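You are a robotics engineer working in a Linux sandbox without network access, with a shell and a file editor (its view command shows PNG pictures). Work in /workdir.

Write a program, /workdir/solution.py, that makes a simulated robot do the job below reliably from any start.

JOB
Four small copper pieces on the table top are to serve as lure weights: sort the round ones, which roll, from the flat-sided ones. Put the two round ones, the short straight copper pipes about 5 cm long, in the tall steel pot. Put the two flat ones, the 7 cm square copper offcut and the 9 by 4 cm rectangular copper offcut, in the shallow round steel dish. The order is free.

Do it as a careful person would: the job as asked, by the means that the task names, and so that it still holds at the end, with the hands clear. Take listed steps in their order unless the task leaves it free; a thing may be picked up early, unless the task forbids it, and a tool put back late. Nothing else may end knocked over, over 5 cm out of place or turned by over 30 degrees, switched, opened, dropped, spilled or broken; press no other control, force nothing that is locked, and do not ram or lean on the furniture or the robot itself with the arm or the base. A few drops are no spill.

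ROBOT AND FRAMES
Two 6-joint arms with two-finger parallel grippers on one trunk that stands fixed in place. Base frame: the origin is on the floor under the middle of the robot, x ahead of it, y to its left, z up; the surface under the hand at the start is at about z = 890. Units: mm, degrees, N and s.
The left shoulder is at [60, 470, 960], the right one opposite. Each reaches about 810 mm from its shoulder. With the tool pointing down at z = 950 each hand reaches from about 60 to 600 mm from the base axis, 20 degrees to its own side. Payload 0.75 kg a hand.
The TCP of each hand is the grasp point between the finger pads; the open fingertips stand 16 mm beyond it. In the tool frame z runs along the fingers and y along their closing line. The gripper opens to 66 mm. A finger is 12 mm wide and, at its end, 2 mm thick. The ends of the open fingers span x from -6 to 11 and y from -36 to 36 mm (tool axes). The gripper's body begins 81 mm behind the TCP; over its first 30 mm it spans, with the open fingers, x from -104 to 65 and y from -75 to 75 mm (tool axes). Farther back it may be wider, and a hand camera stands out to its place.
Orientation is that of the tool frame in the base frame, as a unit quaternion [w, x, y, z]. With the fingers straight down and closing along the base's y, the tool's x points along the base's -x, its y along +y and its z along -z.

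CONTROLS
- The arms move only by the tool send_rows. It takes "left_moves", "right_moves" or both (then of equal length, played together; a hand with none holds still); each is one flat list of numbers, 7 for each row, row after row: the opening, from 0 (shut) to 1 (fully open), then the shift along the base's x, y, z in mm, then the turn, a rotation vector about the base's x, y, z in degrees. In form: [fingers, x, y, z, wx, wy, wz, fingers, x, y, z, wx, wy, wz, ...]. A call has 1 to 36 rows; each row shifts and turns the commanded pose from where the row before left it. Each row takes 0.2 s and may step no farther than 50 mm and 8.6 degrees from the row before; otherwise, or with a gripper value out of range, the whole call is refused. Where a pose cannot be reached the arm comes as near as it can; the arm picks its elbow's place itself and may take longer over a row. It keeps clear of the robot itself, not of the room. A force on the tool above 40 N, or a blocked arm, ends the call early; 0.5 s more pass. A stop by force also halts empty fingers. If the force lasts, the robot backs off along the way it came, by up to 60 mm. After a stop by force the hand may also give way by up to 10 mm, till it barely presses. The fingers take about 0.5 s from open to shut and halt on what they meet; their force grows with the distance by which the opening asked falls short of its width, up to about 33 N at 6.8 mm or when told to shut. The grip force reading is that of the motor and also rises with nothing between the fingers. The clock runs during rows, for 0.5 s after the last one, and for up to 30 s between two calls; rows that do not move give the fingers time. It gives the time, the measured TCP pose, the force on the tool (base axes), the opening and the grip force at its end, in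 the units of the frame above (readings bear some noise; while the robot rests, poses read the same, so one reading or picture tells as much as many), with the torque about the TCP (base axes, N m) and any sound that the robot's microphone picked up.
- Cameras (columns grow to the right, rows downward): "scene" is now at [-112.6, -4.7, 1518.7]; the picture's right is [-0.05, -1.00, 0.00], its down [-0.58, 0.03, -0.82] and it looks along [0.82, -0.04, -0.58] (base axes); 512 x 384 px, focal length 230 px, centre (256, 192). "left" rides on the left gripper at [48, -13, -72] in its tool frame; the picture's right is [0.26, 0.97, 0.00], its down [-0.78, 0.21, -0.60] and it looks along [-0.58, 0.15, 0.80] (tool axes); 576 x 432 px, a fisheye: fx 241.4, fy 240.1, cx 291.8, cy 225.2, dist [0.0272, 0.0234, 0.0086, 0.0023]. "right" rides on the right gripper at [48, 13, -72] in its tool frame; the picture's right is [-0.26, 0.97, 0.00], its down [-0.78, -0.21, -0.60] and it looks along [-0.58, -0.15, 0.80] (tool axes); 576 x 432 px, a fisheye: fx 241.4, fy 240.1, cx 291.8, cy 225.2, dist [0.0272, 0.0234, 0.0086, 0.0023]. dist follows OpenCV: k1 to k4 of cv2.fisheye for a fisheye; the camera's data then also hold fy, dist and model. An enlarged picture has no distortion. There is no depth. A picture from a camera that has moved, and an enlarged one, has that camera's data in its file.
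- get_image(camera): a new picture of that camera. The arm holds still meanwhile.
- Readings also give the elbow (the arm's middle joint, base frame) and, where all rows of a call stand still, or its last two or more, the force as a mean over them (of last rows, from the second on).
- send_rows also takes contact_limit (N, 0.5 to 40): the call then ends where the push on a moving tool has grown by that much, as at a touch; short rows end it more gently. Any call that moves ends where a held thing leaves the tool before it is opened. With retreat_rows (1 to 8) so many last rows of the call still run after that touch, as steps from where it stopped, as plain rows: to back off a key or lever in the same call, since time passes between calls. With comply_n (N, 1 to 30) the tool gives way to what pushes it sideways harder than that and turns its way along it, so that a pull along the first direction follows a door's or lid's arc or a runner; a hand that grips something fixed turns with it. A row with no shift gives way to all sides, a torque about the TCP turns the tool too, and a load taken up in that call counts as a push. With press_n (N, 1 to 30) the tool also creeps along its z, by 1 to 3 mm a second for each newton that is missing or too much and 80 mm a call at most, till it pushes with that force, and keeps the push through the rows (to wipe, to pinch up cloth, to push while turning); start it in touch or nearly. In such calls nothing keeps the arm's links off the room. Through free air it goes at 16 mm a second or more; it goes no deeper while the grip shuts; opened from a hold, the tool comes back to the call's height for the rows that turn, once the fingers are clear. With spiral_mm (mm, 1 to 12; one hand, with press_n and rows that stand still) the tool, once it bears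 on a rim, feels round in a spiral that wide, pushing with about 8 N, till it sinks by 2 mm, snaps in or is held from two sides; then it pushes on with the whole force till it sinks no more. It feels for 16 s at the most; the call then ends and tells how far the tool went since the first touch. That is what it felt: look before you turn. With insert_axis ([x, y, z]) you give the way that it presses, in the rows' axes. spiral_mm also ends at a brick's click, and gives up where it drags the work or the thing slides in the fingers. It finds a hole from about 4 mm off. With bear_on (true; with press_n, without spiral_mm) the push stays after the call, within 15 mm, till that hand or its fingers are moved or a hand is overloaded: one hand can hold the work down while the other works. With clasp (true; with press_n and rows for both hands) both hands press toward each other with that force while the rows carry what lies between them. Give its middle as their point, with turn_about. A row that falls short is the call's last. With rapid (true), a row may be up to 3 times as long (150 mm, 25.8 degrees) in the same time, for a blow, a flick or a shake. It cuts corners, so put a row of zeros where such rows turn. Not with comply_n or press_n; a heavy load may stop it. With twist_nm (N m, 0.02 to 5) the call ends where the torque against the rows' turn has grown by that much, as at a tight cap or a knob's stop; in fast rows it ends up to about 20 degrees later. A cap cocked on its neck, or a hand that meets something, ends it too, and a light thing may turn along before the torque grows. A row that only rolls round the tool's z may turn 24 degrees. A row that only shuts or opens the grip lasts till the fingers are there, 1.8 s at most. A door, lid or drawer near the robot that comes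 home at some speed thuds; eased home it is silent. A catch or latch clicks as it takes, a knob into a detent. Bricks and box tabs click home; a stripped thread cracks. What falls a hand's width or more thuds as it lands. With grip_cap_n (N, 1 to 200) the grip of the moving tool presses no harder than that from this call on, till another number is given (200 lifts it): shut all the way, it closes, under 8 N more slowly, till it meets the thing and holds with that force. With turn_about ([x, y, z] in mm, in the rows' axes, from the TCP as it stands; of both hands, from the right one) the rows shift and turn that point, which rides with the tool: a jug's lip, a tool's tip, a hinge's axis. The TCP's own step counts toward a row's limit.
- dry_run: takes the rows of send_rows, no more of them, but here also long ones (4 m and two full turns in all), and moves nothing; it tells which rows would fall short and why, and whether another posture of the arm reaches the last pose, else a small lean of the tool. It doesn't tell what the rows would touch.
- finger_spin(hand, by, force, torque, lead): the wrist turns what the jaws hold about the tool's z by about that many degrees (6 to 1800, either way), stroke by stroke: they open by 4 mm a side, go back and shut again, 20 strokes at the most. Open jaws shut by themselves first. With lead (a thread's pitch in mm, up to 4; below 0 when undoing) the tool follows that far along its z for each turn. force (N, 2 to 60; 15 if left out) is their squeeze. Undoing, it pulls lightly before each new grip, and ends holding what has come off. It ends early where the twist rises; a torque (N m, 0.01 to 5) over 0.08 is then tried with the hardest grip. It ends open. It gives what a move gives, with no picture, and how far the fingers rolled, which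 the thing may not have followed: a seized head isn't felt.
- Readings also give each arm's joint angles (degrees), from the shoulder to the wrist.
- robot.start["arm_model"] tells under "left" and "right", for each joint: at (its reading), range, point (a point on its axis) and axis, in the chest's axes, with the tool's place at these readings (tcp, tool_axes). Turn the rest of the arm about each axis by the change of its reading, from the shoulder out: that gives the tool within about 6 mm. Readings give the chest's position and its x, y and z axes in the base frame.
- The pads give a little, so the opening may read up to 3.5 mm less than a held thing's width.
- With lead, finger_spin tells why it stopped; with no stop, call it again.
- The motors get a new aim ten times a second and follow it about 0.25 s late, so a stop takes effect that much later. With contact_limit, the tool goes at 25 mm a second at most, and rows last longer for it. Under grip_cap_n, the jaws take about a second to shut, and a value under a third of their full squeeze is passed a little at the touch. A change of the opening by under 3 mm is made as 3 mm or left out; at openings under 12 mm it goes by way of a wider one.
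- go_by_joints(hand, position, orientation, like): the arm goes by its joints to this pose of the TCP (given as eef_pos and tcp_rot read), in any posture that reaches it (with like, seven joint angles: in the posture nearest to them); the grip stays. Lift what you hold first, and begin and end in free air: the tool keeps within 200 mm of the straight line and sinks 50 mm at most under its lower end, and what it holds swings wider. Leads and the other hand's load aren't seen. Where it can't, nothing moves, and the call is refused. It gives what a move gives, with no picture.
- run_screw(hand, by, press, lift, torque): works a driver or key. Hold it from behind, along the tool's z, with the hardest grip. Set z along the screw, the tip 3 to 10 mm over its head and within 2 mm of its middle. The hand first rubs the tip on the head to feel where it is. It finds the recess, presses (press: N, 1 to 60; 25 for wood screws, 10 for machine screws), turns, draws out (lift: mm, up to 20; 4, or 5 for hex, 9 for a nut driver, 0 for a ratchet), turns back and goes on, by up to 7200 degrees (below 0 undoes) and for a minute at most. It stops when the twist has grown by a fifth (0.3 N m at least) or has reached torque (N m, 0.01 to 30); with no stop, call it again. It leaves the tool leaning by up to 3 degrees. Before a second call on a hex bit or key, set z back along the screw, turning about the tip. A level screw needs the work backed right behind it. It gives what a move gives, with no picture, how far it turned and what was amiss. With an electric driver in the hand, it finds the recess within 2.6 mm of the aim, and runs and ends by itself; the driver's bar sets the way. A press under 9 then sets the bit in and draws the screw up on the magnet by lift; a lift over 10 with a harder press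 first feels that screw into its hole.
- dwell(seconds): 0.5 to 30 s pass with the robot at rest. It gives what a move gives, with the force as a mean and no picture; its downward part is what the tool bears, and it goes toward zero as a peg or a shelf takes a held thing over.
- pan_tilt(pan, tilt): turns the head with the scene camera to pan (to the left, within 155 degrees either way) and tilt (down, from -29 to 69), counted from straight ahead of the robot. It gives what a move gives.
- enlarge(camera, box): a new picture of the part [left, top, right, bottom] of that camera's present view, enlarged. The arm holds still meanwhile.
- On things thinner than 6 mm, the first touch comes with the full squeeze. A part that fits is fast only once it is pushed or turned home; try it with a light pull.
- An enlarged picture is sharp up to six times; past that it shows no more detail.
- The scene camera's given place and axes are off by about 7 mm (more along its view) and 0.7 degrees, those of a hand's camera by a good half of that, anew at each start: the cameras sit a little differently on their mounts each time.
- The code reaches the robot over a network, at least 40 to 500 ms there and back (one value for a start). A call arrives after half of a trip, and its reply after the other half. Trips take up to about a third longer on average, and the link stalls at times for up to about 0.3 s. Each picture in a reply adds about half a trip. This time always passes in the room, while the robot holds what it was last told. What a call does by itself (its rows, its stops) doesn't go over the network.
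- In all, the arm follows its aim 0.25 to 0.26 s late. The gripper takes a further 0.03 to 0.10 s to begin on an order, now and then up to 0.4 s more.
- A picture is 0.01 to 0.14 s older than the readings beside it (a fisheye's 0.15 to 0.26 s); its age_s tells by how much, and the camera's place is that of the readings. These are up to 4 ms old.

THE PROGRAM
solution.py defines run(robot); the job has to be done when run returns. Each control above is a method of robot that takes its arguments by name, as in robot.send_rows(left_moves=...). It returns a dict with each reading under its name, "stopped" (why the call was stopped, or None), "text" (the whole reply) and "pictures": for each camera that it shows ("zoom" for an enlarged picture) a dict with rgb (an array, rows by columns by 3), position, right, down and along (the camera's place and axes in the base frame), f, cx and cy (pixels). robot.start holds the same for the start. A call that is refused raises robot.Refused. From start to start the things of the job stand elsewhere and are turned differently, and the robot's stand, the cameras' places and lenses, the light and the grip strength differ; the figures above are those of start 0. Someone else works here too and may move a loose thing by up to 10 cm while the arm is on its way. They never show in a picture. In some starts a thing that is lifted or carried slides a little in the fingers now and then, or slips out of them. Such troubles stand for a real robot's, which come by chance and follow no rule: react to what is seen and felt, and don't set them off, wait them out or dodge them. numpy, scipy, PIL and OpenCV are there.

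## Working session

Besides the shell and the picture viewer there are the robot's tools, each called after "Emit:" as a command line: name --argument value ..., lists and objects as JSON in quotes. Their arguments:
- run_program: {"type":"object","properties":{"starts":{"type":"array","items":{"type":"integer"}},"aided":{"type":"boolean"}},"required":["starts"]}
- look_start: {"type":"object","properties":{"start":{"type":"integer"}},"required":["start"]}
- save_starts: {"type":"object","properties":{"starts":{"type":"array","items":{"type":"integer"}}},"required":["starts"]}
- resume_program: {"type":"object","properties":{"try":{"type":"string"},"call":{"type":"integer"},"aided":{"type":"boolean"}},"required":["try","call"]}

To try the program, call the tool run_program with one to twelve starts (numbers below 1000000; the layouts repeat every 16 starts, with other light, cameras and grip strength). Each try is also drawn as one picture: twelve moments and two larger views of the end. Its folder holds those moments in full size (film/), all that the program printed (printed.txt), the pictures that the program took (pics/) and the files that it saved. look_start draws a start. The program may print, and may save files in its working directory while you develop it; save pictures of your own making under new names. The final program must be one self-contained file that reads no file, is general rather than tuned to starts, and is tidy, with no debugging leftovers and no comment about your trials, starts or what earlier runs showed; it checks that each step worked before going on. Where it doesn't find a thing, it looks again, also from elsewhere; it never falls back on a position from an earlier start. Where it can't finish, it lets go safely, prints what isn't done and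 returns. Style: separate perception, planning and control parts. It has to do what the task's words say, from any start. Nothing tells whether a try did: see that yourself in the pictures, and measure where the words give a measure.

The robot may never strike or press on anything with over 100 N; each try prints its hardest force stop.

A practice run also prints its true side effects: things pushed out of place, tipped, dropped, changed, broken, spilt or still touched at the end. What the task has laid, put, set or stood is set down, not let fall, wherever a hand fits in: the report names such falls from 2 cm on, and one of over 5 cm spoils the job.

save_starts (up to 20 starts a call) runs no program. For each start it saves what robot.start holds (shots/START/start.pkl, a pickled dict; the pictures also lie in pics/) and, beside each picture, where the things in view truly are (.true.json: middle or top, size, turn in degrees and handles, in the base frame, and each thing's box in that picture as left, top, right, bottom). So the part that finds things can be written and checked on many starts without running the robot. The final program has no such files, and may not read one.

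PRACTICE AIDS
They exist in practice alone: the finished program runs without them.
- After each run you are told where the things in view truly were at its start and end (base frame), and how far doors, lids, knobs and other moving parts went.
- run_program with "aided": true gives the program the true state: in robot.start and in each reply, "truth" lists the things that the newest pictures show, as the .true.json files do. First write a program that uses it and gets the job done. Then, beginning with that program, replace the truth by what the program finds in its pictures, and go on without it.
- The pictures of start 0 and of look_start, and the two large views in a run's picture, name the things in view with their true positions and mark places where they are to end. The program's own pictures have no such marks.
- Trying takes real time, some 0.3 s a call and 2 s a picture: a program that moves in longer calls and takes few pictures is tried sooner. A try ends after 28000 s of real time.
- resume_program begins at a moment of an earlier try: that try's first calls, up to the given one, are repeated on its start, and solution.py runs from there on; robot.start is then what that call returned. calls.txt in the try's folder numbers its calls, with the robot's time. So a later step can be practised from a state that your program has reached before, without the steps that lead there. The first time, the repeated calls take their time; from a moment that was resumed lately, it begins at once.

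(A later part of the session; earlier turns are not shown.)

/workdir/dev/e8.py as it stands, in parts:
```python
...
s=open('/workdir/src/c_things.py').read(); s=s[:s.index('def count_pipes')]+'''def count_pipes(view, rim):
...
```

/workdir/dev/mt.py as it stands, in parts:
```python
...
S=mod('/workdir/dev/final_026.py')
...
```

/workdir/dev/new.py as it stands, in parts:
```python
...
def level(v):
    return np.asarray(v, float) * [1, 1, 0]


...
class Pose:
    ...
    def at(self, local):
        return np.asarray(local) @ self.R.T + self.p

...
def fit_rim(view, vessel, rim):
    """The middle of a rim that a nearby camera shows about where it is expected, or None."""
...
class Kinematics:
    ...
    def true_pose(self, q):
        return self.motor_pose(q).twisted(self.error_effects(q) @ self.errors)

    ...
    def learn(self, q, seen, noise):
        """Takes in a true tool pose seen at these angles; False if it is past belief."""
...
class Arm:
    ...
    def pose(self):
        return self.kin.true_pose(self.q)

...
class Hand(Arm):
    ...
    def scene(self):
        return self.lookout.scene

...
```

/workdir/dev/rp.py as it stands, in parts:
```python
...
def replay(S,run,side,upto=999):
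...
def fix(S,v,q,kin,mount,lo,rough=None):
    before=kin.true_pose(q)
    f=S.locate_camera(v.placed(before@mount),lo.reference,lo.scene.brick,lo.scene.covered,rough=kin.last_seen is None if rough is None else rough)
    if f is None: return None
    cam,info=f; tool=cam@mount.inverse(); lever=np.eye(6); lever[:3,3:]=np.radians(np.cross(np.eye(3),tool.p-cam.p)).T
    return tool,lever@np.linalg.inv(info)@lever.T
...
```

```bash
cd /workdir; sed -n 1100,1560p solution.py
```

```text
                return corners[1:]
        raise Trouble("there is no free way for the hand")

    def raised(self, pose, height):
        """Joint angles for a pose above a given one, drawn in toward the shoulder so as not to stretch the arm."""
        bend = self.kin.elbow_bend(self.kin.solve(pose))
        for drawn in span(0, 200, 5):
            q = self.kin.solve(pose.shifted(Z * (height - pose.p[2]) - drawn * self.outward(pose.p)))
            if self.kin.elbow_bend(q) > min(EASY_ELBOW_BEND, bend):
                break
        return q

    def viewpoint(self, target, height, lean=15.0, azimuth=0.0):
        """A pose above a point from which the hand camera sees it."""
        way, moves = spin(azimuth) @ self.outward(target), []
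        for back, rise, more in lattice(span(20, 140, 20), (0, 30), (0, 15)):
            pose = Pose(target + Z * (height + rise) - way * back,
                        tool_axes(leaning(way, lean + more), np.cross(Z, way)))
            if self.clearance(pose, FULL_GAP) > 25:
                moves.append(Move([pose], [FULL_GAP], (back + rise + more) / 5))
        move = self.best(moves)
        return move and move.poses[0]


# ----------------------------------------------------------------------------
# Planning: the pipes
# ----------------------------------------------------------------------------
PIPE_GAP, PIPE_RELEASE_GAP = 36.0, 26.0
POT_MARGIN = 20.0  # between the hand and the middle of the pot's wall


def pipe_grasps(pipe, gap):
    """Moves onto a lying pipe, with the tool upright or leaning along the pipe."""
    along, across = pipe.pose.R[:, 0], pipe.pose.R[:, 1]
    for lean, flip in lattice(span(-50, 50, 10), (1, -1)):
        R = tool_axes(leaning(along, lean), flip * across)
        depth = PIPE_RADIUS - 1.6 - TIP_HALF_WIDTH * abs(np.sin(np.radians(lean)))
        grasp = Pose.placing(TIP, pipe.pose.p + R[:, 2] * depth / np.cos(np.radians(lean)), R)
        yield Move([grasp.shifted(-R[:, 2] * 45), grasp], [gap, gap], abs(lean) / 4)


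def plan_pipe_grasp(planner, pipe):
    return next(filter(None, (planner.best(pipe_grasps(pipe, gap), ignored=pipe) for gap in (PIPE_GAP, 26.0))), None)


def plan_pot_entry(planner, load):
    """The move that takes a held pipe deepest into the pot; its cost is about the fall that is left."""
    rim = planner.scene.vessels[POT]
    way = planner.outward(rim)
    points = np.vstack([finger_points(PIPE_RELEASE_GAP, 1), finger_points(PIPE_RELEASE_GAP, -1), HAND_BODY, load.hull])
    moves = []
    for lean, flip, ahead in lattice(span(0, 70, 5), (1, -1), span(-30, 30, 5)):
        R = tool_axes(leaning(way, lean), flip * np.cross(Z, way))
        about_pipe = (points - load.pose.p) @ R.T + way * ahead
        off_wall = np.abs(np.linalg.norm(level(about_pipe), axis=1) - POT.rim_radius + 2)
        over_rim = np.sqrt(np.maximum(POT_MARGIN ** 2 - off_wall ** 2, 0))
        floor = np.where(over_rim > 0, POT.rim_z + over_rim, POT.floor_z + 18)
        height = np.max(floor - about_pipe[:, 2])
        release = Pose.placing(load.pose.p, level(rim + way * ahead) + Z * height, R)
        rise = max(POT.rim_z + 20 - (height + about_pipe[:, 2].min()), 5)
        if np.linalg.norm(level(release.at(load.hull) - rim), axis=1).max() < POT.floor_radius - 10:
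            moves += [Move([release.shifted(Z * rise - way * back), release], [PIPE_RELEASE_GAP] * 2,
                           height - POT.floor_z - PIPE_RADIUS + back / 10) for back in (0, 15)]
    return planner.best(moves, load)


def plan_pot_view(planner, mount):
    """A move to where the hand camera sees most of the pot's floor, past the shut fingers."""
    rim = planner.scene.vessels[POT]
    fingers = unit(mount.local(np.vstack([finger_points(0, 1), finger_points(0, -1)])))
    way, moves = planner.outward(rim), []
    for lean, roll, back, rise in lattice(span(0, 80, 10), span(-140, 140, 20), span(0, 90, 15), (100, 130, 160)):
        R = tool_axes(leaning(way, lean), np.cross(Z, way)) @ spin(roll)
        pose = Pose.placing(mount.p, rim - way * back + Z * rise, R)
        floor = unit((pose @ mount).local(level(rim) + Z * POT.floor_z))
        if abs(floor[0]) < 0.7 and abs(floor[1]) < 0.55 and np.max(fingers @ floor) < np.cos(np.radians(14)):
            moves.append(Move([pose], [0.0], 50 * back / rise + rise / 20))
    return planner.best(move for move in moves
                        if planner.strain(move.poses) < np.inf and planner.clearance(move.poses[0], 0) > 25)


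def resting_places(scene):
    """Pipes as they could lie on the brick: flat, clear of the others and well away from its edges."""
    for u, v, yaw in lattice(span(-80, 80, 16), span(-24, 24, 12), span(0, 165, 15)):
        pose = Pose(scene.brick.at([u, v, PIPE_RADIUS]), spin(yaw))
        line = pose.at(span(-20, 20, 10)[:, None] * X)
        insets = [inset(sheet.corners, line) for sheet in scene.sheets]
        if (all(depth.max() < -5 or depth.min() > 0 for depth in insets) and scene.within_brick(line).min() > 18
                and all(np.linalg.norm(other.pose.p - pose.p) > 60 for other in scene.pipes)):
            yield Piece(PIPE, pose.shifted(Z * SHEET_THICKNESS * any(depth.min() > 0 for depth in insets)))


def pipe_settings(place, load):
    """Moves that lay a held pipe down at a place."""
    for flip in (0, 180):
        tool = Pose(place.pose.p + Z * 0.5, place.pose.R @ spin(flip)) @ load.pose.inverse()
        yield Move([tool.shifted(-tool.R[:, 2] * 35), tool], [PIPE_RELEASE_GAP] * 2, 0)


def plan_pipe_rest(planner, load, taker=None):
    """A move that lays a held pipe on the brick, well placed for the arm of `taker` if one is to take over."""
    scene, moves = planner.scene, []
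    for place in resting_places(scene):
        cost = max(0, 45 - scene.within_brick(place.pose.p)) / 3
        if taker:
            aslant = abs(place.pose.R[:, 1] @ taker.outward(place.pose.p))
            cost += 10 * aslant + max(0, np.linalg.norm(place.pose.p - taker.kin.shoulder) - 540) / 8
        moves += [replace(move, cost=cost) for move in pipe_settings(place, load)]
    return planner.best(moves, load)


def held(piece, tool):
    return Piece(piece.kind, tool.inverse() @ piece.pose)


def choose_picker(planners, pipe):
    """The side that is to pick a pipe up, where possible one that also reaches the pot; None if neither can."""
    costs = {}
    for side, planner in planners.items():
        grasp = plan_pipe_grasp(planner, pipe)
        if grasp:
            entry = plan_pot_entry(planner, held(pipe, grasp.poses[-1]))
            costs[side] = grasp.cost + (entry.cost if entry else 1000)
    return min(costs, key=costs.get, default=None)


# ----------------------------------------------------------------------------
# Planning: taking up a sheet and laying it down
# ----------------------------------------------------------------------------
# A sheet is too thin to pinch off the brick. It is pushed part way over the brick's front edge and
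# taken by its faces, with one finger under it.
FULL_BITE, GOOD_BITE, LEAST_BITE = 22.0, 16.0, 14.0  # how far the lower finger gets under a sheet
LAYING_GAPS = (12.0, 30.0, 30.0)  # at first so narrow that the sheet cannot roll off the lower finger


def lower_finger(R):
    return -np.sign(R[2, 1])


def slanted_axes(way, slope, flip):
    """Tool axes that point some degrees below a level way, with one finger above the other."""
    return tool_axes(leaning(way, 90 - slope), flip * Z)


def scoop_lines(planner, sheet):
    """Ways for a finger to go under a sheet's overhang: each with its cost, the tip's end and the bite."""
    brick = planner.scene.brick
    toward_arm = np.sign(np.cross(brick.R[:, 1], planner.outward(sheet.pose.p))[2])
    for azimuth, offset in lattice(span(-15, 37.5, 7.5), span(-12, 12, 6)):
        way = spin(toward_arm * azimuth) @ brick.R[:, 1]
        side = np.cross(Z, way)
        point = sheet.pose.p + side * offset
        rim = min(chord(sheet.corners, point + side * aside, -way) for aside in (-4, 4))
        cosine, sine, _ = heading(abs(azimuth))
        face = (brick.local(point)[1] + BRICK_SIZE[1] / 2 + 3.5 + TIP_HALF_WIDTH * sine) / cosine
        bite = min(rim - face, FULL_BITE)
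        yield abs(offset) / 3 + abs(azimuth - 15) / 10 - 2 * bite, way, point - way * (rim - bite), bite


def sheet_scoops(planner, sheet, least_bite):
    """Moves that come down before a sheet, go under it, raise its near end and shut on it."""
    for cost, way, tip, bite in scoop_lines(planner, sheet):
        if bite < least_bite:
            continue
        over_finger = max(chord(sheet.corners, tip + np.cross(Z, way) * aside, -way) for aside in (-9, 0, 9))
        ahead = (sheet.corners - tip) @ way
        for slope, flip in lattice((26, 32), (1, -1)):
            R = slanted_axes(way, slope, flip)
            lower = tip_of(FULL_GAP, lower_finger(R))
            under = Pose.placing(lower, tip - Z * (over_finger * np.tan(np.radians(slope - 6)) + 4.5), R)
            before = under.shifted(way * (ahead.min() - 10))
            raised = Pose.placing(lower, tip + Z, R)
            shut = Pose.placing(TIP, tip + way * (ahead.max() + 4) - R[:, 2] * ahead.max() + Z * 2, R)
            yield Move([before.shifted(Z * 55), before, under, raised, shut], [FULL_GAP] * 4 + [0.0],
                       cost + slope / 6)


def plan_scoop(planner, sheet, least_bite):
    return planner.best(sheet_scoops(planner, sheet, least_bite), ignored=sheet)


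def scooped(sheet, scoop):
    """A sheet as it sits in the tool frame after a scoop."""
    under = scoop.poses[2]
    tip = under.at(tip_of(FULL_GAP, lower_finger(under.R)))
    flat = tool_axes(level(under.R[:, 2]), under.R[:, 1])
    return held(sheet, Pose.placing(TIP + Z * 3, level(tip) + Z * sheet.pose.p[2], flat))


def sheet_layings(load, middle, outward):
    """Moves that stand a held sheet on its far end, let it down on the lower finger and draw that away."""
    low, high = load.corners.min(0), load.corners.max(0)
    length = high[2] - low[2]
    for azimuth, ahead, slope, flip in lattice(span(-40, 40, 10), (2, 6, 10), (42, 48), (1, -1)):
        way = spin(azimuth) @ outward
        foot = middle + way * (length / 2 + ahead)
        stand = Pose.placing([(low[0] + high[0]) / 2, 0, high[2]], foot + Z, slanted_axes(way, slope, flip))
        first = stand.at(TIP)
        last = first + way * ((foot - first) @ way - length + 4) + Z * (middle[2] + 8 - first[2])
        down = [Pose.placing(tip_of(gap, lower_finger(stand.R)), tip, slanted_axes(way, steep, flip))
                for gap, tip, steep in zip(LAYING_GAPS, (first, last, last - way * 10), (slope + 2, 78, 82))]
        yield Move([stand.shifted(Z * 50), stand, *down, down[-1].shifted(Z * 50)],
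                   [0.0, 0.0, *LAYING_GAPS, LAYING_GAPS[-1]], abs(azimuth) / 10 + ahead / 2 + slope / 2)


def plan_dish_entry(planner, load):
    middle = level(planner.scene.vessels[DISH]) + Z * DISH.floor_z
    return planner.best(sheet_layings(load, middle, planner.outward(middle)))


def plan_sheet_rest(planner, load):
    """A move that lays a held sheet on the brick, as far as may be from the other pieces."""
    scene = planner.scene
    middles = sorted(scene.brick.at(np.outer((0, -30, 30, -55, 55), X)),
                     key=lambda point: -min([np.linalg.norm(point - piece.pose.p) for piece in scene.pieces] + [90]))
    layings = (planner.best(sheet_layings(load, middle, planner.outward(middle))) for middle in middles)
    return next(filter(None, layings), None)


# ----------------------------------------------------------------------------
# Planning: pushing a sheet to the edge
# ----------------------------------------------------------------------------
# The shut fingertips slide on the brick, or go through the air beside it, and push the sheet's rim. The rim
# is too smooth to take a slanting push. Here places and directions are complex numbers, in the frame of the
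# brick or of the sheet.
FRICTION_RADIUS = 34.0  # the lever with which friction holds a sheet against turning
LEAST_DEPTH = 13.0  # how far a sheet's centre of weight stays inside every edge
STAND_OFF = 7.0  # between the fingers and the sheet as they come down
TIP_THICKNESS = 2.2
PUSH_LENGTHS = span(3, 60, 3)


def plane(points):
    return points[..., 0] + 1j * points[..., 1]


def space(z):
    return np.array([z.real, z.imag, 0])


def apart(corners, points):
    """How far some points all lie outside one side of a convex polygon."""
    sides = np.roll(corners, -1, -1) - corners
    offsets = (points[..., None, :] - corners[..., None]) * np.conj(sides / np.abs(sides))[..., None]
    return (-offsets.imag).min(-1).max(-1)


@dataclass
class Push:
    """The point of a sheet's rim that is pushed, the normal into the sheet, and its poses on the way; in its frame."""

    point: np.ndarray
    normal: np.ndarray
    track: list


class PushSearch:
    """Looks for the shortest series of pushes after which the arm of `taker` can scoop a sheet."""

    def __init__(self, taker, sheet):
        self.scene, self.kind = taker.scene, sheet.kind
        self.corners = plane(sheet.kind.corners)
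        self.obstacles = [plane(self.scene.brick.local(other.corners))
                          for other in self.scene.pieces if other is not sheet]
        start = self.scene.brick.inverse() @ sheet.pose
        self.start = plane(start.p), plane(start.R[:, 0])
        self.list_pushes()
        self.list_goals(taker, sheet)

    def list_pushes(self):
        pushes = []
        for a, b in zip(self.corners, np.roll(self.corners, -1)):
            length = abs(b - a)
            pushes += [(a + (b - a) * at / length, 1j * (b - a) / length) for at in span(7, length - 7, 3.5)]
        self.points, self.normals = np.array(pushes).T[..., None]
        rate = (np.conj(self.points) * self.normals).imag / FRICTION_RADIUS ** 2
        lengths = PUSH_LENGTHS / np.abs(self.normals + 1j * rate * self.points)
        angles = rate * lengths
        self.turns = np.exp(1j * angles)
        self.shifts = self.normals * lengths * np.sinc(angles / (2 * np.pi)) * np.exp(0.5j * angles)
        self.costs = 50 + PUSH_LENGTHS / 2 + np.degrees(np.abs(angles)) / 3

    def lying(self, place, facing):
        pose = Pose(space(place) + Z * SHEET_THICKNESS, spin(np.angle(facing, deg=True)))
        return Piece(self.kind, self.scene.brick @ pose)

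    def list_goals(self, taker, sheet):
        """For each turn of the sheet, how far it reaches out; and the places along the edge where it can be taken."""
        self.yaws, front = span(-180, 180, 4), -0.5j * BRICK_SIZE[1]
        facings = np.exp(1j * np.radians(self.yaws))
        reaches = 40 + np.array([max(bite for *_, bite in scoop_lines(taker, self.lying(front + 40j, facing)))
                                 for facing in facings])
        self.reaches = np.min([np.interp(self.yaws + off, self.yaws, reaches, period=360) for off in (-4, 0, 4)], 0)
        good = self.yaws[self.reaches > LEAST_DEPTH + FULL_BITE]
        self.turns_left = np.abs(wrap(self.yaws[:, None] - good)).min(1)
        self.alongs = span(-100, 100, 10)
        facing = facings[self.reaches.argmax()]
        scoops = [taker.best(sheet_scoops(taker, self.lying(front + along + 20j, facing), 18), ignored=sheet)
                  for along in self.alongs]
        good = self.alongs[[scoop is not None and taker.strain(scoop.poses) < 6 for scoop in scoops]]
        self.slides_left = np.abs(self.alongs[:, None] - good).min(1, initial=1000)

    def way_left(self, places, facings):
        """About how many millimetres of pushing are left, and how far a finger would get under the sheet."""
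        yaws, depths = np.angle(facings, deg=True), places.imag + BRICK_SIZE[1] / 2
        bites = np.minimum(np.interp(yaws, self.yaws, self.reaches) - depths, FULL_BITE + 2)
        slides = np.interp(places.real, self.alongs, self.slides_left)
        turns = np.interp(yaws, self.yaws, self.turns_left)
        return np.maximum(depths - 18, 0) + 2 * turns + slides, np.where(slides > 0, 0, bites)

    def within(self, places):
        return np.minimum(BRICK_SIZE[0] / 2 - np.abs(places.real), BRICK_SIZE[1] / 2 - np.abs(places.imag))

    def room(self, places, facings):
        corners = places[..., None] + facings[..., None] * self.corners
        return np.min([np.maximum(apart(corners, other), apart(other, corners)) for other in self.obstacles]
                      + [np.full(places.shape, np.inf)], 0)

    def expand(self, place, facing):
        """The poses that each push leads through, and the cost of going that far; infinite where it cannot."""
        places, facings = place + facing * self.shifts, facing * self.turns
        landing = place + facing * (self.points - self.normals * (STAND_OFF + TIP_THICKNESS))
        tips = np.hstack([landing, places + facings * (self.points - self.normals * TIP_THICKNESS)])
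        within = self.within(tips)
        footing = np.min([np.where(within[:, :1] > 0, within - 4, -within - 8)]
                         + [apart(other, tips[..., None]) - 8 for other in self.obstacles], 0)
        footing = np.minimum.accumulate(footing, 1)[:, 1:]
        free = ((footing > 0) & (self.within(places) >= min(LEAST_DEPTH, self.within(place)))
                & (self.room(places, facings) >= min(5, self.room(np.array(place), np.array(facing)))))
        costs = self.costs + 4 * np.maximum(5 - footing, 0)
        return places, facings, np.where(np.logical_and.accumulate(free, 1), costs, np.inf)

    def plans(self):
        """Series of pushes, each with the sheet as it lies before it, and their costs; the cheapest first."""
        beam, done = [(0.0, *self.start, ())], []
        for _ in range(6):
            places, facings, costs = map(np.array, zip(*(self.expand(place, facing) for _, place, facing, _ in beam)))
            costs += np.array([node[0] for node in beam])[:, None, None]
            left, bites = self.way_left(places, facings)

            def spread(scores, count):
                chosen = {}
                for flat in np.argsort(scores, None)[:min(np.isfinite(scores).sum(), 100 * count)]:
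                    at = np.unravel_index(flat, scores.shape)
                    cell = np.round(places[at] / 8), round(np.angle(facings[at], deg=True) / 10)
                    chosen.setdefault(cell, (at, beam[at[0]][3] + ((*beam[at[0]][1:3], *at[1:]),)))
                return list(chosen.values())[:count]

            totals = np.where(bites > 19, costs + 6 * (FULL_BITE + 2 - bites), np.inf)
            done += [(totals[at], steps) for at, steps in spread(totals, 20)]
            beam = [(costs[at], places[at], facings[at], steps) for at, steps in spread(costs + 2 * left, 60)]
            if not beam:
                break
        return [(cost, [(self.lying(place, facing), self.push(*push)) for place, facing, *push in steps])
                for cost, steps in sorted(done, key=lambda plan: plan[0])]

    def push(self, index, last):
        track = [Pose(space(self.shifts[index, step]), spin(np.angle(self.turns[index, step], deg=True)))
                 for step in range(last % 4, last + 1, 4)]
        return Push(space(self.points[index, 0]), space(self.normals[index, 0]), track)


def plan_push(planner, sheet, push, ignored=None):
    """A move that sets the shut fingertips down beside a sheet and leads them, flat against its rim, along a push."""
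    moves, along_rim = [], np.cross(Z, push.normal)
    for lean, over_sheet, flip in lattice((0, 15, -15, 30, -30), (0, 10, 20), (1, -1)):
        R = turn(over_sheet * along_rim) @ tool_axes(leaning(along_rim, lean), flip * push.normal)
        foot = TIP - X * TIP_HALF_WIDTH * np.sign(np.round(R[2, 0], 3))
        touch = Pose.placing(foot, push.point - push.normal * TIP_THICKNESS + Z * (1 + abs(lean) / 30), R)
        landing = touch.shifted(-push.normal * STAND_OFF)
        poses = [landing.shifted(Z * 50), landing, touch, *(pose @ touch for pose in push.track)]
        moves.append(Move([sheet.pose @ pose for pose in poses], [0.0] * len(poses), abs(lean) / 3 + over_sheet / 2))
    return planner.best(moves, ignored=ignored or sheet)


def choose_pusher(planners, lying, push, sheet):
    moves = {side: plan_push(planner, lying, push, sheet) for side, planner in planners.items()}
    return min(filter(moves.get, moves), key=lambda side: moves[side].cost, default=None)


def plan_shift(planners, taker):
    """The side, the sheet and the push that begin the best series for any sheet on the brick, or None."""
    plans = [(cost, sheet, steps) for sheet in taker.scene.sheets if sheet.pose.p[2] > BRICK_Z
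             for cost, steps in PushSearch(taker, sheet).plans()]
    for _, sheet, steps in sorted(plans, key=lambda plan: plan[0]):
        lying, push = steps[-1]
        end = Piece(sheet.kind, lying.pose @ push.track[-1])
        if (taker.best(sheet_scoops(taker, end, GOOD_BITE + 2), ignored=sheet)
                and all(choose_pusher(planners, *step, sheet) for step in steps)):
            return choose_pusher(planners, *steps[0], sheet), sheet, steps[0][1]
    return None


# ----------------------------------------------------------------------------
# Control: one arm
# ----------------------------------------------------------------------------
class Link:
    """The robot, with its newest readings."""

    def __init__(self, robot):
        self.robot = robot
        self.readings = dict(robot.start)

    def call(self, name, **arguments):
        try:
            reply = getattr(self.robot, name)(**arguments)
        except self.robot.Refused as refusal:
            raise Trouble(f"{name} was refused: {refusal}") from refusal
        self.readings.update(reply)
        return reply

    def picture(self, camera):
        return View(self.call("get_image", camera=camera)["pictures"][camera])

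    def enlarged(self, camera, box):
        return View(self.call("enlarge", camera=camera, box=[float(v) for v in box])["pictures"]["zoom"])


def eased(length, speed):
    """Shares of a way, one for each row, that start and end softly."""
    count = int(np.ceil(length / (speed * 0.2)))
    if count < 2:
        return np.array([0.75, 1.0])
    halvings = max(2, int(np.ceil(np.log2(length / count / 2.5))))
    steps = np.r_[0.5, np.ones(count - 1), 0.5 ** np.arange(1, halvings + 1)]
    return np.cumsum(steps) / steps.sum()


class Arm:
    """Moves the true tool along paths, leading each joint by what its friction holds back."""

    def __init__(self, link, side):
        self.link, self.side = link, side
        self.kin = Kinematics(link.robot.start, side)
        self.gap = FULL_GAP
        self.lead = np.zeros(6)

    def reading(self, name):
        return self.link.readings[f"{self.side}_{name}"]

    @property
    def q(self):
        return self.kin.joints(self.reading("joint angles"))

    @property
    def pose(self):
        return self.kin.true_pose(self.q)

    @property
    def width(self):
        return self.reading("gripper_width")

    def friction(self, q):
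        """How far each joint trails its command while it moves slowly."""
        load = np.abs(self.kin.loads(q))
        return np.array([0.18, 0.55 + 0.75 * load[1], 0.2 + 0.2 * load[2], 0.2, 0.2, 0.2])

    def send(self, rows):
        """Plays rows; returns why the robot stopped, if it did."""
        for first in range(0, len(rows), 36):
            moves = [float(value) for row in rows[first:first + 36] for value in row]
```

```bash
cd /workdir; sed -n 1560,2060p solution.py
```

```text
            moves = [float(value) for row in rows[first:first + 36] for value in row]
            stopped = self.link.call("send_rows", **{f"{self.side}_moves": moves})["stopped"]
            if stopped:
                self.lead = np.zeros(6)
                return stopped
        return None

    def attempt(self, path, gaps, free):
        start = reached = self.q
        command = self.kin.motor_pose(start + self.lead)
        lead = np.zeros(6) if free else self.lead
        way, rows = np.zeros(6), []
        for q, gap in zip(path, gaps):
            moves = np.abs(q - reached) > 0.08
            way = np.where(moves, np.sign(q - reached), way)
            reached = np.where(moves, q, reached)
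            lead = np.where(moves, way * self.friction(q), lead)
            goal = self.kin.motor_pose(q + lead)
            twist = command.twist_to(goal)
            parts = int(max(np.linalg.norm(twist[:3]) / 48, np.linalg.norm(twist[3:]) / 8.3)) + 1
            rows += [[gap / FULL_GAP, *(twist / parts)]] * parts
            command = goal
        stopped = self.send(rows + [[gaps[-1] / FULL_GAP, 0, 0, 0, 0, 0, 0]])
        if not stopped:
            self.lead = path[-1] + lead - self.q
            if free:
                friction = self.friction(self.q)
                sliding = (np.abs(self.q - start) > 0.5) & (way * (self.q - start) > 0)
                self.lead = np.where(sliding, way * friction, np.clip(self.lead, -friction, friction))
        return stopped

    def play(self, path, gaps=None, free=True):
        """Runs through joint angles, one set a row; `free` says that the tool touches nothing at the end.

        In a stretched arm, friction alone can trip the stop on force; only then does the move go on.
        """
        gaps = gaps or [self.gap] * len(path)
        for _ in range(4):
            stopped = self.attempt(path, gaps, free)
            if not stopped:
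                self.gap = gaps[-1]
                return
            done = np.linalg.norm(np.array(path) - self.q, axis=1).argmin()
            path, gaps, self.gap = path[done:], gaps[done:], gaps[done]
            if "force" not in stopped or self.kin.elbow_bend(self.q) > EASY_ELBOW_BEND:
                break
        raise Trouble(stopped)

    def follow(self, poses, gaps=None, speed=100, free=True):
        """Moves the tool straight from each pose to the next, the fingers from each gap to the next."""
        stations = list(zip(poses, gaps or [self.gap] * len(poses)))
        path, row_gaps = [], []
        for (start, gap), (goal, next_gap) in zip(stations, stations[1:]):
            twist = start.twist_to(goal)
            length = max(np.linalg.norm(twist[:3]), 2.5 * np.linalg.norm(twist[3:]), abs(next_gap - gap) / 2)
            steps = max(1, abs(next_gap - gap) // 6)  # the fingers cannot make smaller steps
            for share in eased(length, speed):
                path.append(self.kin.solve(start.twisted(share * twist)))
                row_gaps.append(gap + (next_gap - gap) * round(share * steps) / steps)
        self.play(path, row_gaps, free)

    def line(self, goal, speed=100):
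        self.follow([self.pose, goal], speed=speed)

    def swing(self, end, speed):
        """Moves all joints evenly to some angles."""
        start, twist = self.q, self.pose.twist_to(self.kin.true_pose(end))
        length = max(np.linalg.norm(twist[:3]), 4.5 * np.linalg.norm(twist[3:]), 4 * np.abs(end - start).max())
        self.play([start + share * (end - start) for share in eased(length, speed)])

    def settle(self, goal, within=1.5, tries=4):
        """Works the fingertips onto their goal; returns how far off they stay."""
        for _ in range(tries):
            if np.linalg.norm(self.pose.at(TIP) - goal.at(TIP)) < within:
                break
            q, end = self.q, self.kin.solve(goal)
            self.play([q + share * (end - q) for share in (0.5, 0.85, 1)])
        return np.linalg.norm(self.pose.at(TIP) - goal.at(TIP))

    def grip(self, gap):
        if gap != self.gap:
            self.gap = gap
            stopped = self.send([[gap / FULL_GAP, 0, 0, 0, 0, 0, 0]] * 2)
            if stopped:
                raise Trouble(stopped)


# ----------------------------------------------------------------------------
# Control: an arm that is guided by its camera
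# ----------------------------------------------------------------------------
# A view is given by its height, lean and azimuth.
CALIBRATION_VIEWS = ((110, 15, 0), (70, 30, 35), (70, 10, -35), (90, 15, 0), (60, 25, -15), (60, 15, 20))
SEARCH_VIEWS = ((90, 0, 0), (90, 10, 30), (90, 10, -30))
WIDTH_TOLERANCE = 5.0
PRESS_DEPTH = 7.0  # how far below the brick's top the soft arm is told to go, to stay in touch with it


def needed(move, name):
    if move is None:
        raise Trouble(f"the {name} is out of reach")
    return move


class Hand(Arm):
    """Knows where it truly is and what it holds."""

    def __init__(self, link, side, lookout):
        super().__init__(link, side)
        self.lookout = lookout
        start = link.robot.start
        w, *xyz = start[f"{side}_tcp_rot"]
        tool = Pose(np.array(start[f"{side}_eef_pos"]), Rotation.from_quat([*xyz, w]).as_matrix())
        self.first_view = View(start["pictures"][side])
        self.mount = tool.inverse() @ self.first_view.pose
        self.home = Pose(np.array([300, np.copysign(400, self.kin.shoulder[1]), 1130]), tool_axes(-Z, Y))
        self.calibrated = False
        self.load = None
        self.missed = []
        self.way_out = []  # poses that lead away from what the hand is working on

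    @property
    def scene(self):
        return self.lookout.scene

    @property
    def planner(self):
        return Planner(self.kin, self.scene)

    def take(self, load, open_gap):
        """Books the load of the fingers that have just shut, or opens them again if their width does not fit it."""
        if abs(self.width - load.kind.thickness) > WIDTH_TOLERANCE:
            self.grip(open_gap)
            raise Trouble(f"the fingers did not shut on the {load.kind.name}")
        self.load = load

    def check_load(self):
        if self.width < self.load.kind.thickness - WIDTH_TOLERANCE:
            name, self.load = self.load.kind.name, None
            raise Trouble(f"the {name} is no longer in the hand")

    def travel(self, goal):
        for q in self.planner.route(self.q, goal, self.gap, self.load):
            self.swing(q, 120 if self.load else 180)

    def back_out(self):
        poses, self.way_out = self.way_out, []
        if poses:
            self.follow([self.pose, *poses], speed=70)

    def park(self):
        if np.linalg.norm(self.pose.p - self.home.p) > 30:
            if self.scene:
                self.travel(self.home)
            else:
                self.swing(self.kin.solve(self.home), 180)
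        if not self.load:
            self.grip(FULL_GAP)

    def view(self):
        view = self.link.picture(self.side).placed(self.pose @ self.mount)
        for body in (finger_points(self.width, 1), finger_points(self.width, -1), self.load and self.load.hull):
            if body is not None:
                view.hide(self.pose.at(body))
        view.blind = cv2.dilate(view.blind, np.ones((9, 9), np.uint8))
        return view

    def locate(self, view, q):
        """Corrects the kinematics by a picture of the brick that was taken at some joint angles."""
        before = self.kin.true_pose(q)
        found = locate_camera(view.placed(before @ self.mount), self.lookout.reference, self.scene.brick,
                              self.scene.covered, rough=self.kin.last_seen is None)
        if found is None:
            return False
        camera, information = found
        tool = camera @ self.mount.inverse()
        lever = np.eye(6)
        lever[:3, 3:] = np.radians(np.cross(np.eye(3), tool.p - camera.p)).T
        return self.kin.learn(q, tool, lever @ np.linalg.inv(information) @ lever.T)

    def look(self):
        """A picture from the hand, placed by what it shows of the brick."""
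        view = self.view()
        self.locate(view, self.q)
        return view.placed(self.pose @ self.mount)

    def calibrate(self):
        """Learns where the fingers and the camera truly are."""
        if self.calibrated:
            return
        views, waiting, mount, located = [self.first_view], [], None, 0
        for height, lean, azimuth in CALIBRATION_VIEWS:
            pose = self.planner.viewpoint(self.scene.brick.p, height, lean, azimuth)
            if pose is None or located >= 3:
                continue
            self.travel(pose)
            views.append(self.view())
            waiting.append((views[-1], self.q))
            if mount is None and len(waiting) >= 3:
                mount = locate_mount(views, self.mount, self.width)
            if mount:
                self.mount = mount
                located += sum(self.locate(*entry) for entry in waiting)
                waiting = []
        if located < 2:
            raise Trouble(f"the {self.side} hand cannot tell where it is")
        self.calibrated = True

    def sight(self, piece, leniency):
        """Where a piece lies now, by the hand camera, or None if it is not near its place."""
        edges = Edges(self.look())
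        tone = brick_tone(edges, self.scene.brick)
        half = np.abs(piece.kind.hull).max() + 30
        found = find_pieces(edges, piece.kind, tone, piece.pose.p - Z * piece.kind.rise, (half, half), 1, leniency)
        return found[0][1].pose if found else None

    def miss(self, name, point):
        """Asks for a new survey, unless the last one has borne out a place where the hand camera saw nothing."""
        if all(np.linalg.norm(point - other) > 4 for other in self.missed):
            self.missed.append(point)
            raise Trouble(f"the {name} is not where it was")

    def approach(self, piece, plan):
        """Goes to the start of a move on a piece, looks at the piece again and plans by what it sees."""
        self.calibrate()
        self.travel(needed(plan(self.planner, piece), piece.kind.name).poses[0])
        seen = self.sight(piece, leniency=0.18)
        if seen and np.linalg.norm(seen.p - piece.pose.p) < 6:
            piece.pose = seen
        else:
            self.miss(piece.kind.name, piece.pose.p)
        move = needed(plan(self.planner, piece), piece.kind.name)
        if np.linalg.norm(self.pose.twist_to(move.poses[0])) > 12:
            self.travel(move.poses[0])
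        self.grip(move.gaps[0])
        self.way_out = [move.poses[0]]
        return move

    def approach_vessel(self, vessel, plan):
        """Brings the load to the start of a move into a vessel, and aims by where the hand camera sees its rim."""
        expected = self.scene.vessels[vessel]
        move = needed(plan(self.planner, self.load), vessel.name)
        self.travel(move.poses[0])
        self.check_load()
        rim = fit_rim(self.view(), vessel, expected)
        if rim is None:
            self.miss(vessel.name, expected)
            return move
        return replace(move, poses=[pose.shifted(level(rim - expected)) for pose in move.poses])

    def reach(self, goal, speed=50, look=False):
        self.line(goal, speed)
        if look:
            self.look()
        miss = self.settle(goal)
        if miss > 5:
            raise Trouble("the hand does not get to its place")


# ----------------------------------------------------------------------------
# Control: the steps of the job
# ----------------------------------------------------------------------------
def pick_pipe(hand, pipe):
    grasp = hand.approach(pipe, plan_pipe_grasp)
    hand.reach(grasp.poses[1])
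    hand.grip(0.0)
    hand.take(held(pipe, grasp.poses[1]), grasp.gaps[1])
    hand.scene.pipes.remove(pipe)
    hand.back_out()
    hand.check_load()


def put_in_pot(hand):
    entry = hand.approach_vessel(POT, plan_pot_entry)
    hand.way_out = [entry.poses[0]]
    hand.line(entry.poses[1], 60)
    hand.settle(entry.poses[1], 4, 2)
    hand.check_load()
    hand.grip(entry.gaps[1])
    hand.load = None
    hand.back_out()


def push_sheet(hand, sheet, push):
    _, landing, *poses = hand.approach(sheet, lambda planner, piece: plan_push(planner, piece, push)).poses
    hand.reach(landing.shifted(Z * 6))
    pressed = [pose.shifted(-Z * PRESS_DEPTH) for pose in (landing, *poses)]
    try:
        hand.follow([hand.pose, pressed[0]], speed=30, free=False)
        hand.follow(pressed, speed=30, free=False)
        short = level(poses[-1].at(TIP) - hand.pose.at(TIP))
        if np.linalg.norm(short) > 2.5:
            hand.follow([pressed[-1], pressed[-1].shifted(0.9 * short)], speed=15, free=False)
    finally:
        hand.way_out = [hand.pose.shifted(Z * 8), hand.pose.shifted(Z * 45)]
    hand.back_out()


def scoop_sheet(hand, sheet):
    scoop = hand.approach(sheet, lambda planner, piece: plan_scoop(planner, piece, LEAST_BITE))
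    above, before, under, raised, shut = scoop.poses
    hand.reach(before, look=True)
    hand.way_out = [before, above]
    hand.reach(under, 30, look=True)
    hand.follow([under, raised, shut], scoop.gaps[2:], 25)
    hand.settle(shut, 4, 1)
    hand.take(scooped(sheet, scoop), FULL_GAP)
    hand.way_out = [shut.shifted(Z * 40)]
    hand.scene.sheets.remove(sheet)
    hand.back_out()
    left_behind = hand.sight(sheet, leniency=0.0)
    if left_behind and np.linalg.norm(left_behind.p - sheet.pose.p) < 25:
        raise Trouble(f"the {sheet.kind.name} seems to lie on the brick still")


def lay_sheet(hand, laying):
    hand.way_out = [laying.poses[0]]
    hand.line(laying.poses[1], 50)
    hand.load = None
    hand.follow(laying.poses[1:-1], laying.gaps[1:-1], 35)
    hand.way_out = [laying.poses[-1]]
    hand.back_out()


def put_in_dish(hand):
    lay_sheet(hand, hand.approach_vessel(DISH, plan_dish_entry))


def set_down(hand, taker=None):
    """Lays the load back on the brick; a pipe so that the arm of the planner `taker` can have it."""
    if hand.load.kind is PIPE:
        rest = needed(plan_pipe_rest(hand.planner, hand.load, taker), "brick")
        hand.travel(rest.poses[0])
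        hand.way_out = [rest.poses[0]]
        hand.reach(rest.poses[1], look=True)
        hand.grip(rest.gaps[1])
        hand.load = None
        hand.back_out()
    else:
        laying = needed(plan_sheet_rest(hand.planner, hand.load), "brick")
        hand.travel(laying.poses[0])
        lay_sheet(hand, laying)


def views_into_pot(hand):
    """Pictures from where the hand is, and then from right above the pot."""
    yield hand.view()
    hand.calibrate()
    move = plan_pot_view(hand.planner, hand.mount)
    if move:
        hand.grip(move.gaps[0])
        hand.travel(move.poses[0])
        yield hand.view()


def views_of(hand, target):
    """Pictures of a place from the hand camera, each from another side."""
    hand.calibrate()
    for height, lean, azimuth in SEARCH_VIEWS:
        pose = hand.planner.viewpoint(target, height, lean, azimuth)
        if pose:
            hand.travel(pose)
            yield hand.look()


# ----------------------------------------------------------------------------
# The job
# ----------------------------------------------------------------------------
PIPE_COUNT = 2
MOST_STEPS, MOST_REPEATS = 45, 5
LEAST_COPPER_GAIN = 150  # square millimetres that a sheet adds to the dish, even on top of the other


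class Job:
    def __init__(self, robot):
        link = Link(robot)
        self.lookout = Lookout(link)
        self.hands = {side: Hand(link, side, self.lookout) for side in ("left", "right")}
        self.wanted = Counter([*[PIPE.name] * PIPE_COUNT, *SHEET_CORNERS])
        self.lost = Counter()  # wanted pieces that the last search did not turn up
        self.last_taken = None

    @property
    def planners(self):
        return {side: hand.planner for side, hand in self.hands.items()}

    @property
    def carrier(self):
        return next((hand for hand in self.hands.values() if hand.load), None)

    def take_stock(self):
        """Clears the view, surveys the scene and books what the last step has done."""
        for hand in self.hands.values():
            hand.back_out()
            hand.park()
        before, scene = self.lookout.scene, self.lookout.survey()
        if self.last_taken in SHEET_CORNERS and scene.copper_in_dish > before.copper_in_dish + LEAST_COPPER_GAIN:
            self.wanted -= Counter([self.last_taken])
        self.lookout.find_on_brick(self.wanted)
        if not self.carrier:
            self.lookout.find_strays(self.wanted)
        elif self.carrier.load.kind.name in (sheet.kind.name for sheet in scene.sheets):
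            self.carrier.load = None

    def check_pot(self, hand):
        """Books a pipe if the hand camera shows more of them in the pot than are booked."""
        booked, expected = PIPE_COUNT - self.wanted[PIPE.name], self.lookout.scene.vessels[POT]
        for view in views_into_pot(hand):
            rim = fit_rim(view, POT, expected)
            if rim is not None and count_pipes(view, rim) > booked:
                self.wanted -= Counter([PIPE.name])
                break

    def deliver(self, hand):
        self.last_taken = hand.load.kind.name
        if hand.load.kind is not PIPE:
            put_in_dish(hand)
        elif plan_pot_entry(hand.planner, hand.load):
            put_in_pot(hand)
            self.check_pot(hand)
        else:
            set_down(hand, next(other.planner for other in self.hands.values() if other is not hand))

    def advance(self):
        """Does the next thing that can be done with the pieces in sight; False if there is none."""
        scene, planners = self.lookout.scene, self.planners
        for pipe in scene.pipes:
            side = choose_picker(planners, pipe)
            if side:
                pick_pipe(self.hands[side], pipe)
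                self.deliver(self.hands[side])
                return True
        taker = self.nearest_hand(scene.vessels[DISH])
        for sheet in scene.sheets:
            if sheet.pose.p[2] > BRICK_Z and plan_scoop(taker.planner, sheet, GOOD_BITE):
                scoop_sheet(taker, sheet)
                self.deliver(taker)
                return True
        shift = plan_shift(planners, taker.planner)
        if shift:
            side, sheet, push = shift
            push_sheet(self.hands[side], sheet, push)
        return shift is not None

    def nearest_hand(self, point):
        return min(self.hands.values(), key=lambda hand: np.linalg.norm(hand.kin.shoulder - point))

    def search(self):
        """Looks for missing pieces with the hand cameras: in the pot, then on and around the brick."""
        scene = self.lookout.scene
        for _ in range(scene.missing(self.wanted)[PIPE.name]):
            hand = self.nearest_hand(scene.vessels[POT])
            self.check_pot(hand)
            hand.park()
        for hand in self.hands.values():
            if scene.missing(self.wanted):
                for view in views_of(hand, scene.brick.p):
                    self.lookout.add_pieces(view, scene.brick.p, self.wanted)
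                    self.lookout.add_pieces(view, scene.brick.p - Z * BRICK_SIZE[2], self.wanted)
                hand.park()

    def step(self):
        self.take_stock()
        if self.carrier:
            self.deliver(self.carrier)
        elif self.lookout.scene.missing(self.wanted) != self.lost or not self.advance():
            self.search()
            self.lost = self.lookout.scene.missing(self.wanted)
            if self.wanted and not self.advance():
                raise Trouble("no piece that is left can be found and reached")

    def finish(self):
        """Sets down what is still held, draws the hands back and tells what is left undone."""
        for hand in self.hands.values():
            for action in (hand.back_out, lambda: hand.load and set_down(hand), hand.back_out, hand.park):
                try:
                    action()
                except Trouble as trouble:
                    print(f"Trouble with the {hand.side} hand: {trouble}")
        for name in self.wanted.elements():
            print(f"Not done: a {name} is not known to be in the {(POT if name == PIPE.name else DISH).name}.")
        if not self.wanted:
            print("Done: both pipes are in the pot and both offcuts in the dish.")

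    def run(self):
        troubles = Counter()
        for _ in range(MOST_STEPS):
            try:
                self.step()
            except (Trouble, ValueError) as trouble:  # a ValueError comes from a fit that finds no hold in a picture
                print("Trouble:", trouble)
                troubles[str(trouble)] += 1
            if not self.wanted or max(troubles.values(), default=0) >= MOST_REPEATS:
                break
        self.finish()


def run(robot):
    Job(robot).run()
```

```bash
cd /workdir/dev; cat pc.py; echo ------; cat rp.py; echo -----; cat ed.py; cat ver.py; cat sm.py; ls ../runs | tail -20
```

```text
from rp import *
out=[]
for run in sorted(glob.glob('/workdir/runs/02[67]_*')):
    run=run.split('/')[-1]
    for side in('left','right'):
        if len(glob.glob(f'/workdir/runs/{run}/pics/*_{side}.json'))<5: continue
        for nm,v,q,kin,mount,lo in replay(S,run,side,100):
            pot=lo.scene.vessels[S.POT]
            if np.linalg.norm(S.level(v.pose.p-pot))<150 and v.pose.p[2]>1040 and kin.last_seen is not None and np.linalg.norm(S.level(kin.true_pose(q).at(S.TIP)-lo.scene.brick.p))>120:
                v.blind=v.blind*0; rim=S.fit_rim(v,S.POT,pot)
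                if rim is not None: out.append((run,nm[:-5],v.pose.p,v.pose.R,rim))
            else:
                f=fix(S,v,q,kin,mount,lo)
                if f: kin.learn(q,*f)
pickle.dump(out,open('pc.pkl','wb')); print(len(out))
------
"""Offline replay of the camera fixes of a try."""
from mt import *
from collections import Counter
class FL:
    def __init__(s,S,js): s.S=S; s.js=js; s.i=0
    def call(s,*a,**k): pass
    def nxt(s,kind):
        while kind not in s.js[s.i].split('/')[-1]: s.i+=1
        s.i+=1; return load(s.js[s.i-1],s.S)
    def picture(s,c): return s.nxt(c)
    def enlarged(s,c,b): return s.nxt('zoom')
def replay(S,run,side,upto=999):
    js=sorted(glob.glob(f'/workdir/runs/{run}/pics/*.json')); js=[j for j in js if 0<int(j.split('/')[-1][:3])<=upto]
    L=FL(S,js); lo=S.Lookout(L); n=nominal(side,S); kin=S.Kinematics(st,side)
    hj=sorted(glob.glob(f'/workdir/runs/{run}/pics/*_{side}.json')); mount=S.locate_mount([load(j,S) for j in hj[:4]],n,65.9)
    while L.i<len(js):
        nm=js[L.i].split('/')[-1]
        if 'scene' in nm: lo.survey(); lo.find_on_brick(Counter(['pipe','pipe',*S.SHEET_CORNERS])); continue
        L.i+=1
        if side not in nm: continue
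        v=load(js[L.i-1],S); q=kin.motor_joints(v.pose@n.inverse()); before=kin.true_pose(q); v=v.placed(before@mount)
        for f in(1,-1): v.hide(before.at(S.finger_points(65.9,f)))
        v.blind=cv2.dilate(v.blind,np.ones((9,9),np.uint8))
        yield nm,v,q,kin,mount,lo
def fix(S,v,q,kin,mount,lo,rough=None):
    before=kin.true_pose(q)
    f=S.locate_camera(v.placed(before@mount),lo.reference,lo.scene.brick,lo.scene.covered,rough=kin.last_seen is None if rough is None else rough)
    if f is None: return None
    cam,info=f; tool=cam@mount.inverse(); lever=np.eye(6); lever[:3,3:]=np.radians(np.cross(np.eye(3),tool.p-cam.p)).T
    return tool,lever@np.linalg.inv(info)@lever.T
if __name__=='__main__':
    for run in sys.argv[2:]:
      for nm,v,q,kin,mount,lo in replay(S,run,sys.argv[1],125):
        f=fix(S,v,q,kin,mount,lo); before=kin.true_pose(q)
        if f is None: print(nm,'none'); continue
        print(nm,'fix',f[0].at(S.TIP)-before.at(S.TIP),before.twist_to(f[0])[3:],'vs motors',f[0].at(S.TIP)-kin.motor_pose(q).at(S.TIP),'sd',np.sqrt(np.diag(f[1])),kin.learn(q,*f),'brick',lo.scene.brick.p)
-----
def sub(f,a,b):
    f='/workdir/src/'+f; s=open(f).read(); assert s.count(a)>=1,(f,a); open(f,'w').write(s.replace(a,b,1))
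"""ver.py NNN: last view into the pot and last dish close-up of every try of a run."""
import sys,glob,json,re,numpy as np,cv2
sys.path.insert(0,'/workdir')
import importlib.util
sp=importlib.util.spec_from_file_location('S','/workdir/dev/final_026.py'); S=importlib.util.module_from_spec(sp); sys.modules['S']=S; sp.loader.exec_module(S)
def load(j):
    d=json.load(open(j)); d['rgb']=cv2.imread(j[:-5]+'.png')[...,::-1]; return S.View(d)
tiles=[]
for d in sorted(glob.glob(f'/workdir/runs/{sys.argv[1]}_start*')):
    js=sorted(glob.glob(d+'/pics/*.json'))
    zooms=[j for j in js if 'zoom' in j]
    dish=cv2.resize(cv2.imread(zooms[-1][:-5]+'.png'),(320,240),interpolation=cv2.INTER_AREA)
    v=load(zooms[-2]); 
    # the pot lies on the axis of its last close-up
    ray=v.pose.R@np.r_[(v.size/2-v.centre)/v.focal,1]; pot=v.pose.p+ray*(S.TABLE_Z+77-v.pose.p[2])/ray[2]
    near=[j for j in js if ('left' in j or 'right' in j) and np.linalg.norm(S.level(np.array(json.load(open(j))['position'])-pot))<115 and json.load(open(j))['position'][2]>1040]
    w=load(near[-1]); c=w.project(S.level(pot)+S.Z*930); im=cv2.imread(near[-1][:-5]+'.png')
    im=cv2.getRectSubPix(im,(200,150),tuple(map(float,c))); im=cv2.resize(im,(320,240),interpolation=cv2.INTER_CUBIC)
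    t=np.hstack([im,dish]); cv2.putText(t,d.split('start')[-1]+' '+near[-1].split('/')[-1][:3],(4,18),0,0.6,(0,255,0),2); tiles.append(t)
while len(tiles)%2: tiles.append(0*tiles[0])
cv2.imwrite('/workdir/dev/ver.png',np.vstack([np.hstack(tiles[i:i+2]) for i in range(0,len(tiles),2)]))
"""python3 sm.py NNN : compact summary of the runs with that number"""
import sys,glob,re,os
for d in sorted(glob.glob('/workdir/runs/%s_*'%sys.argv[1]),key=lambda d:int(d.split('start')[1])):
    L=open(d+'/log.txt').read().split('\n'); print('==',os.path.basename(d),'layout',int(d.split('start')[1])%16)
    for l in L:
        if re.search(sys.argv[2] if len(sys.argv)>2 else r'Trouble|TEXT|not sighted|no fix|None$|left:|Error|File',l): print('  ',l[:190])
027_start137705
027_start250012
027_start333339
027_start412346
027_start48271
027_start505053
027_start618030
027_start707107
027_start812344
027_start900002
027_start91734
027_start987653
028_start48271
028_start987653
029_start48271
030_start48271
031_start48271
032_start48271
033_start48271
034_start48271
```

```bash
cd /workdir/dev; cat > pc.py <<'EOF'
from rp import *
out=[]
for run in sorted(glob.glob('/workdir/runs/%s_*'%sys.argv[1])):
    run=run.split('/')[-1]
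    for side in('left','right'):
        if len(glob.glob(f'/workdir/runs/{run}/pics/*_{side}.json'))<5: continue
        try:
          for nm,v,q,kin,mount,lo in replay(S,run,side,100):
            pot=lo.scene.vessels[S.POT]
            if np.linalg.norm(S.level(v.pose.p-pot))<150 and v.pose.p[2]>1040 and kin.last_seen is not None and np.linalg.norm(S.level(kin.true_pose(q).at(S.TIP)-lo.scene.brick.p))>120:
                v.blind=v.blind*0; rim=S.fit_rim(v,S.POT,pot)
                if rim is not None: out.append((run,nm[:-5],v.pose.p,v.pose.R,rim))
            else:
                f=fix(S,v,q,kin,mount,lo)
                if f: kin.learn(q,*f)
        except IndexError: pass
pickle.dump(out,open('pc%s.pkl'%sys.argv[1],'wb')); print(len(out))
EOF
(OMP_NUM_THREADS=1 timeout 560 python3 pc.py 026 & OMP_NUM_THREADS=1 timeout 560 python3 pc.py 027 & wait); cat mt.py
```

```text
56
52
import sys,glob,json,pickle,numpy as np,cv2,importlib.util
np.set_printoptions(precision=1,suppress=True,linewidth=200)
def mod(p):
    sp=importlib.util.spec_from_file_location('S',p); S=importlib.util.module_from_spec(sp); sys.modules['S']=S; sp.loader.exec_module(S); return S
S=mod('/workdir/dev/final_026.py')
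def load(j,S=S):
    d=json.load(open(j)); d['rgb']=cv2.imread(j[:-5]+'.png')[...,::-1]; return S.View(d)
st=pickle.load(open('/workdir/shots/0/start.pkl','rb'))
def nominal(side,S=S):
    w,*xyz=st[f'{side}_tcp_rot']; tool=S.Pose(np.array(st[f'{side}_eef_pos']),S.Rotation.from_quat([*xyz,w]).as_matrix())
    return tool.inverse()@S.View(st['pictures'][side]).pose
def cases(pats):
    seen=set()
    for pat in pats:
        for d in sorted(glob.glob(f'/workdir/runs/{pat}_start*')):
            s=d.split('start')[-1]
            if s in seen: continue
            seen.add(s)
            for side in('left','right'):
                js=sorted(glob.glob(d+f'/pics/*_{side}.json'))
                if len(js)>=5: yield s,side,js
def tipshift(m,n): return (n@m.inverse()).at(S.TIP)-S.TIP
if __name__=='__main__':
  for s,side,js in cases(sys.argv[1:]):
    V=[load(j) for j in js[:5]]; n=nominal(side)
    a,b=S.locate_mount(V[:2],n,65.9),S.locate_mount(V,n,65.9)
    if a is None or b is None or np.linalg.norm(tipshift(a,b))>1.5 or np.linalg.norm(tipshift(b,n))>10: print(s,side,*(None if m is None else (tipshift(m,n),n.twist_to(m)[3:]) for m in (a,b)))
```

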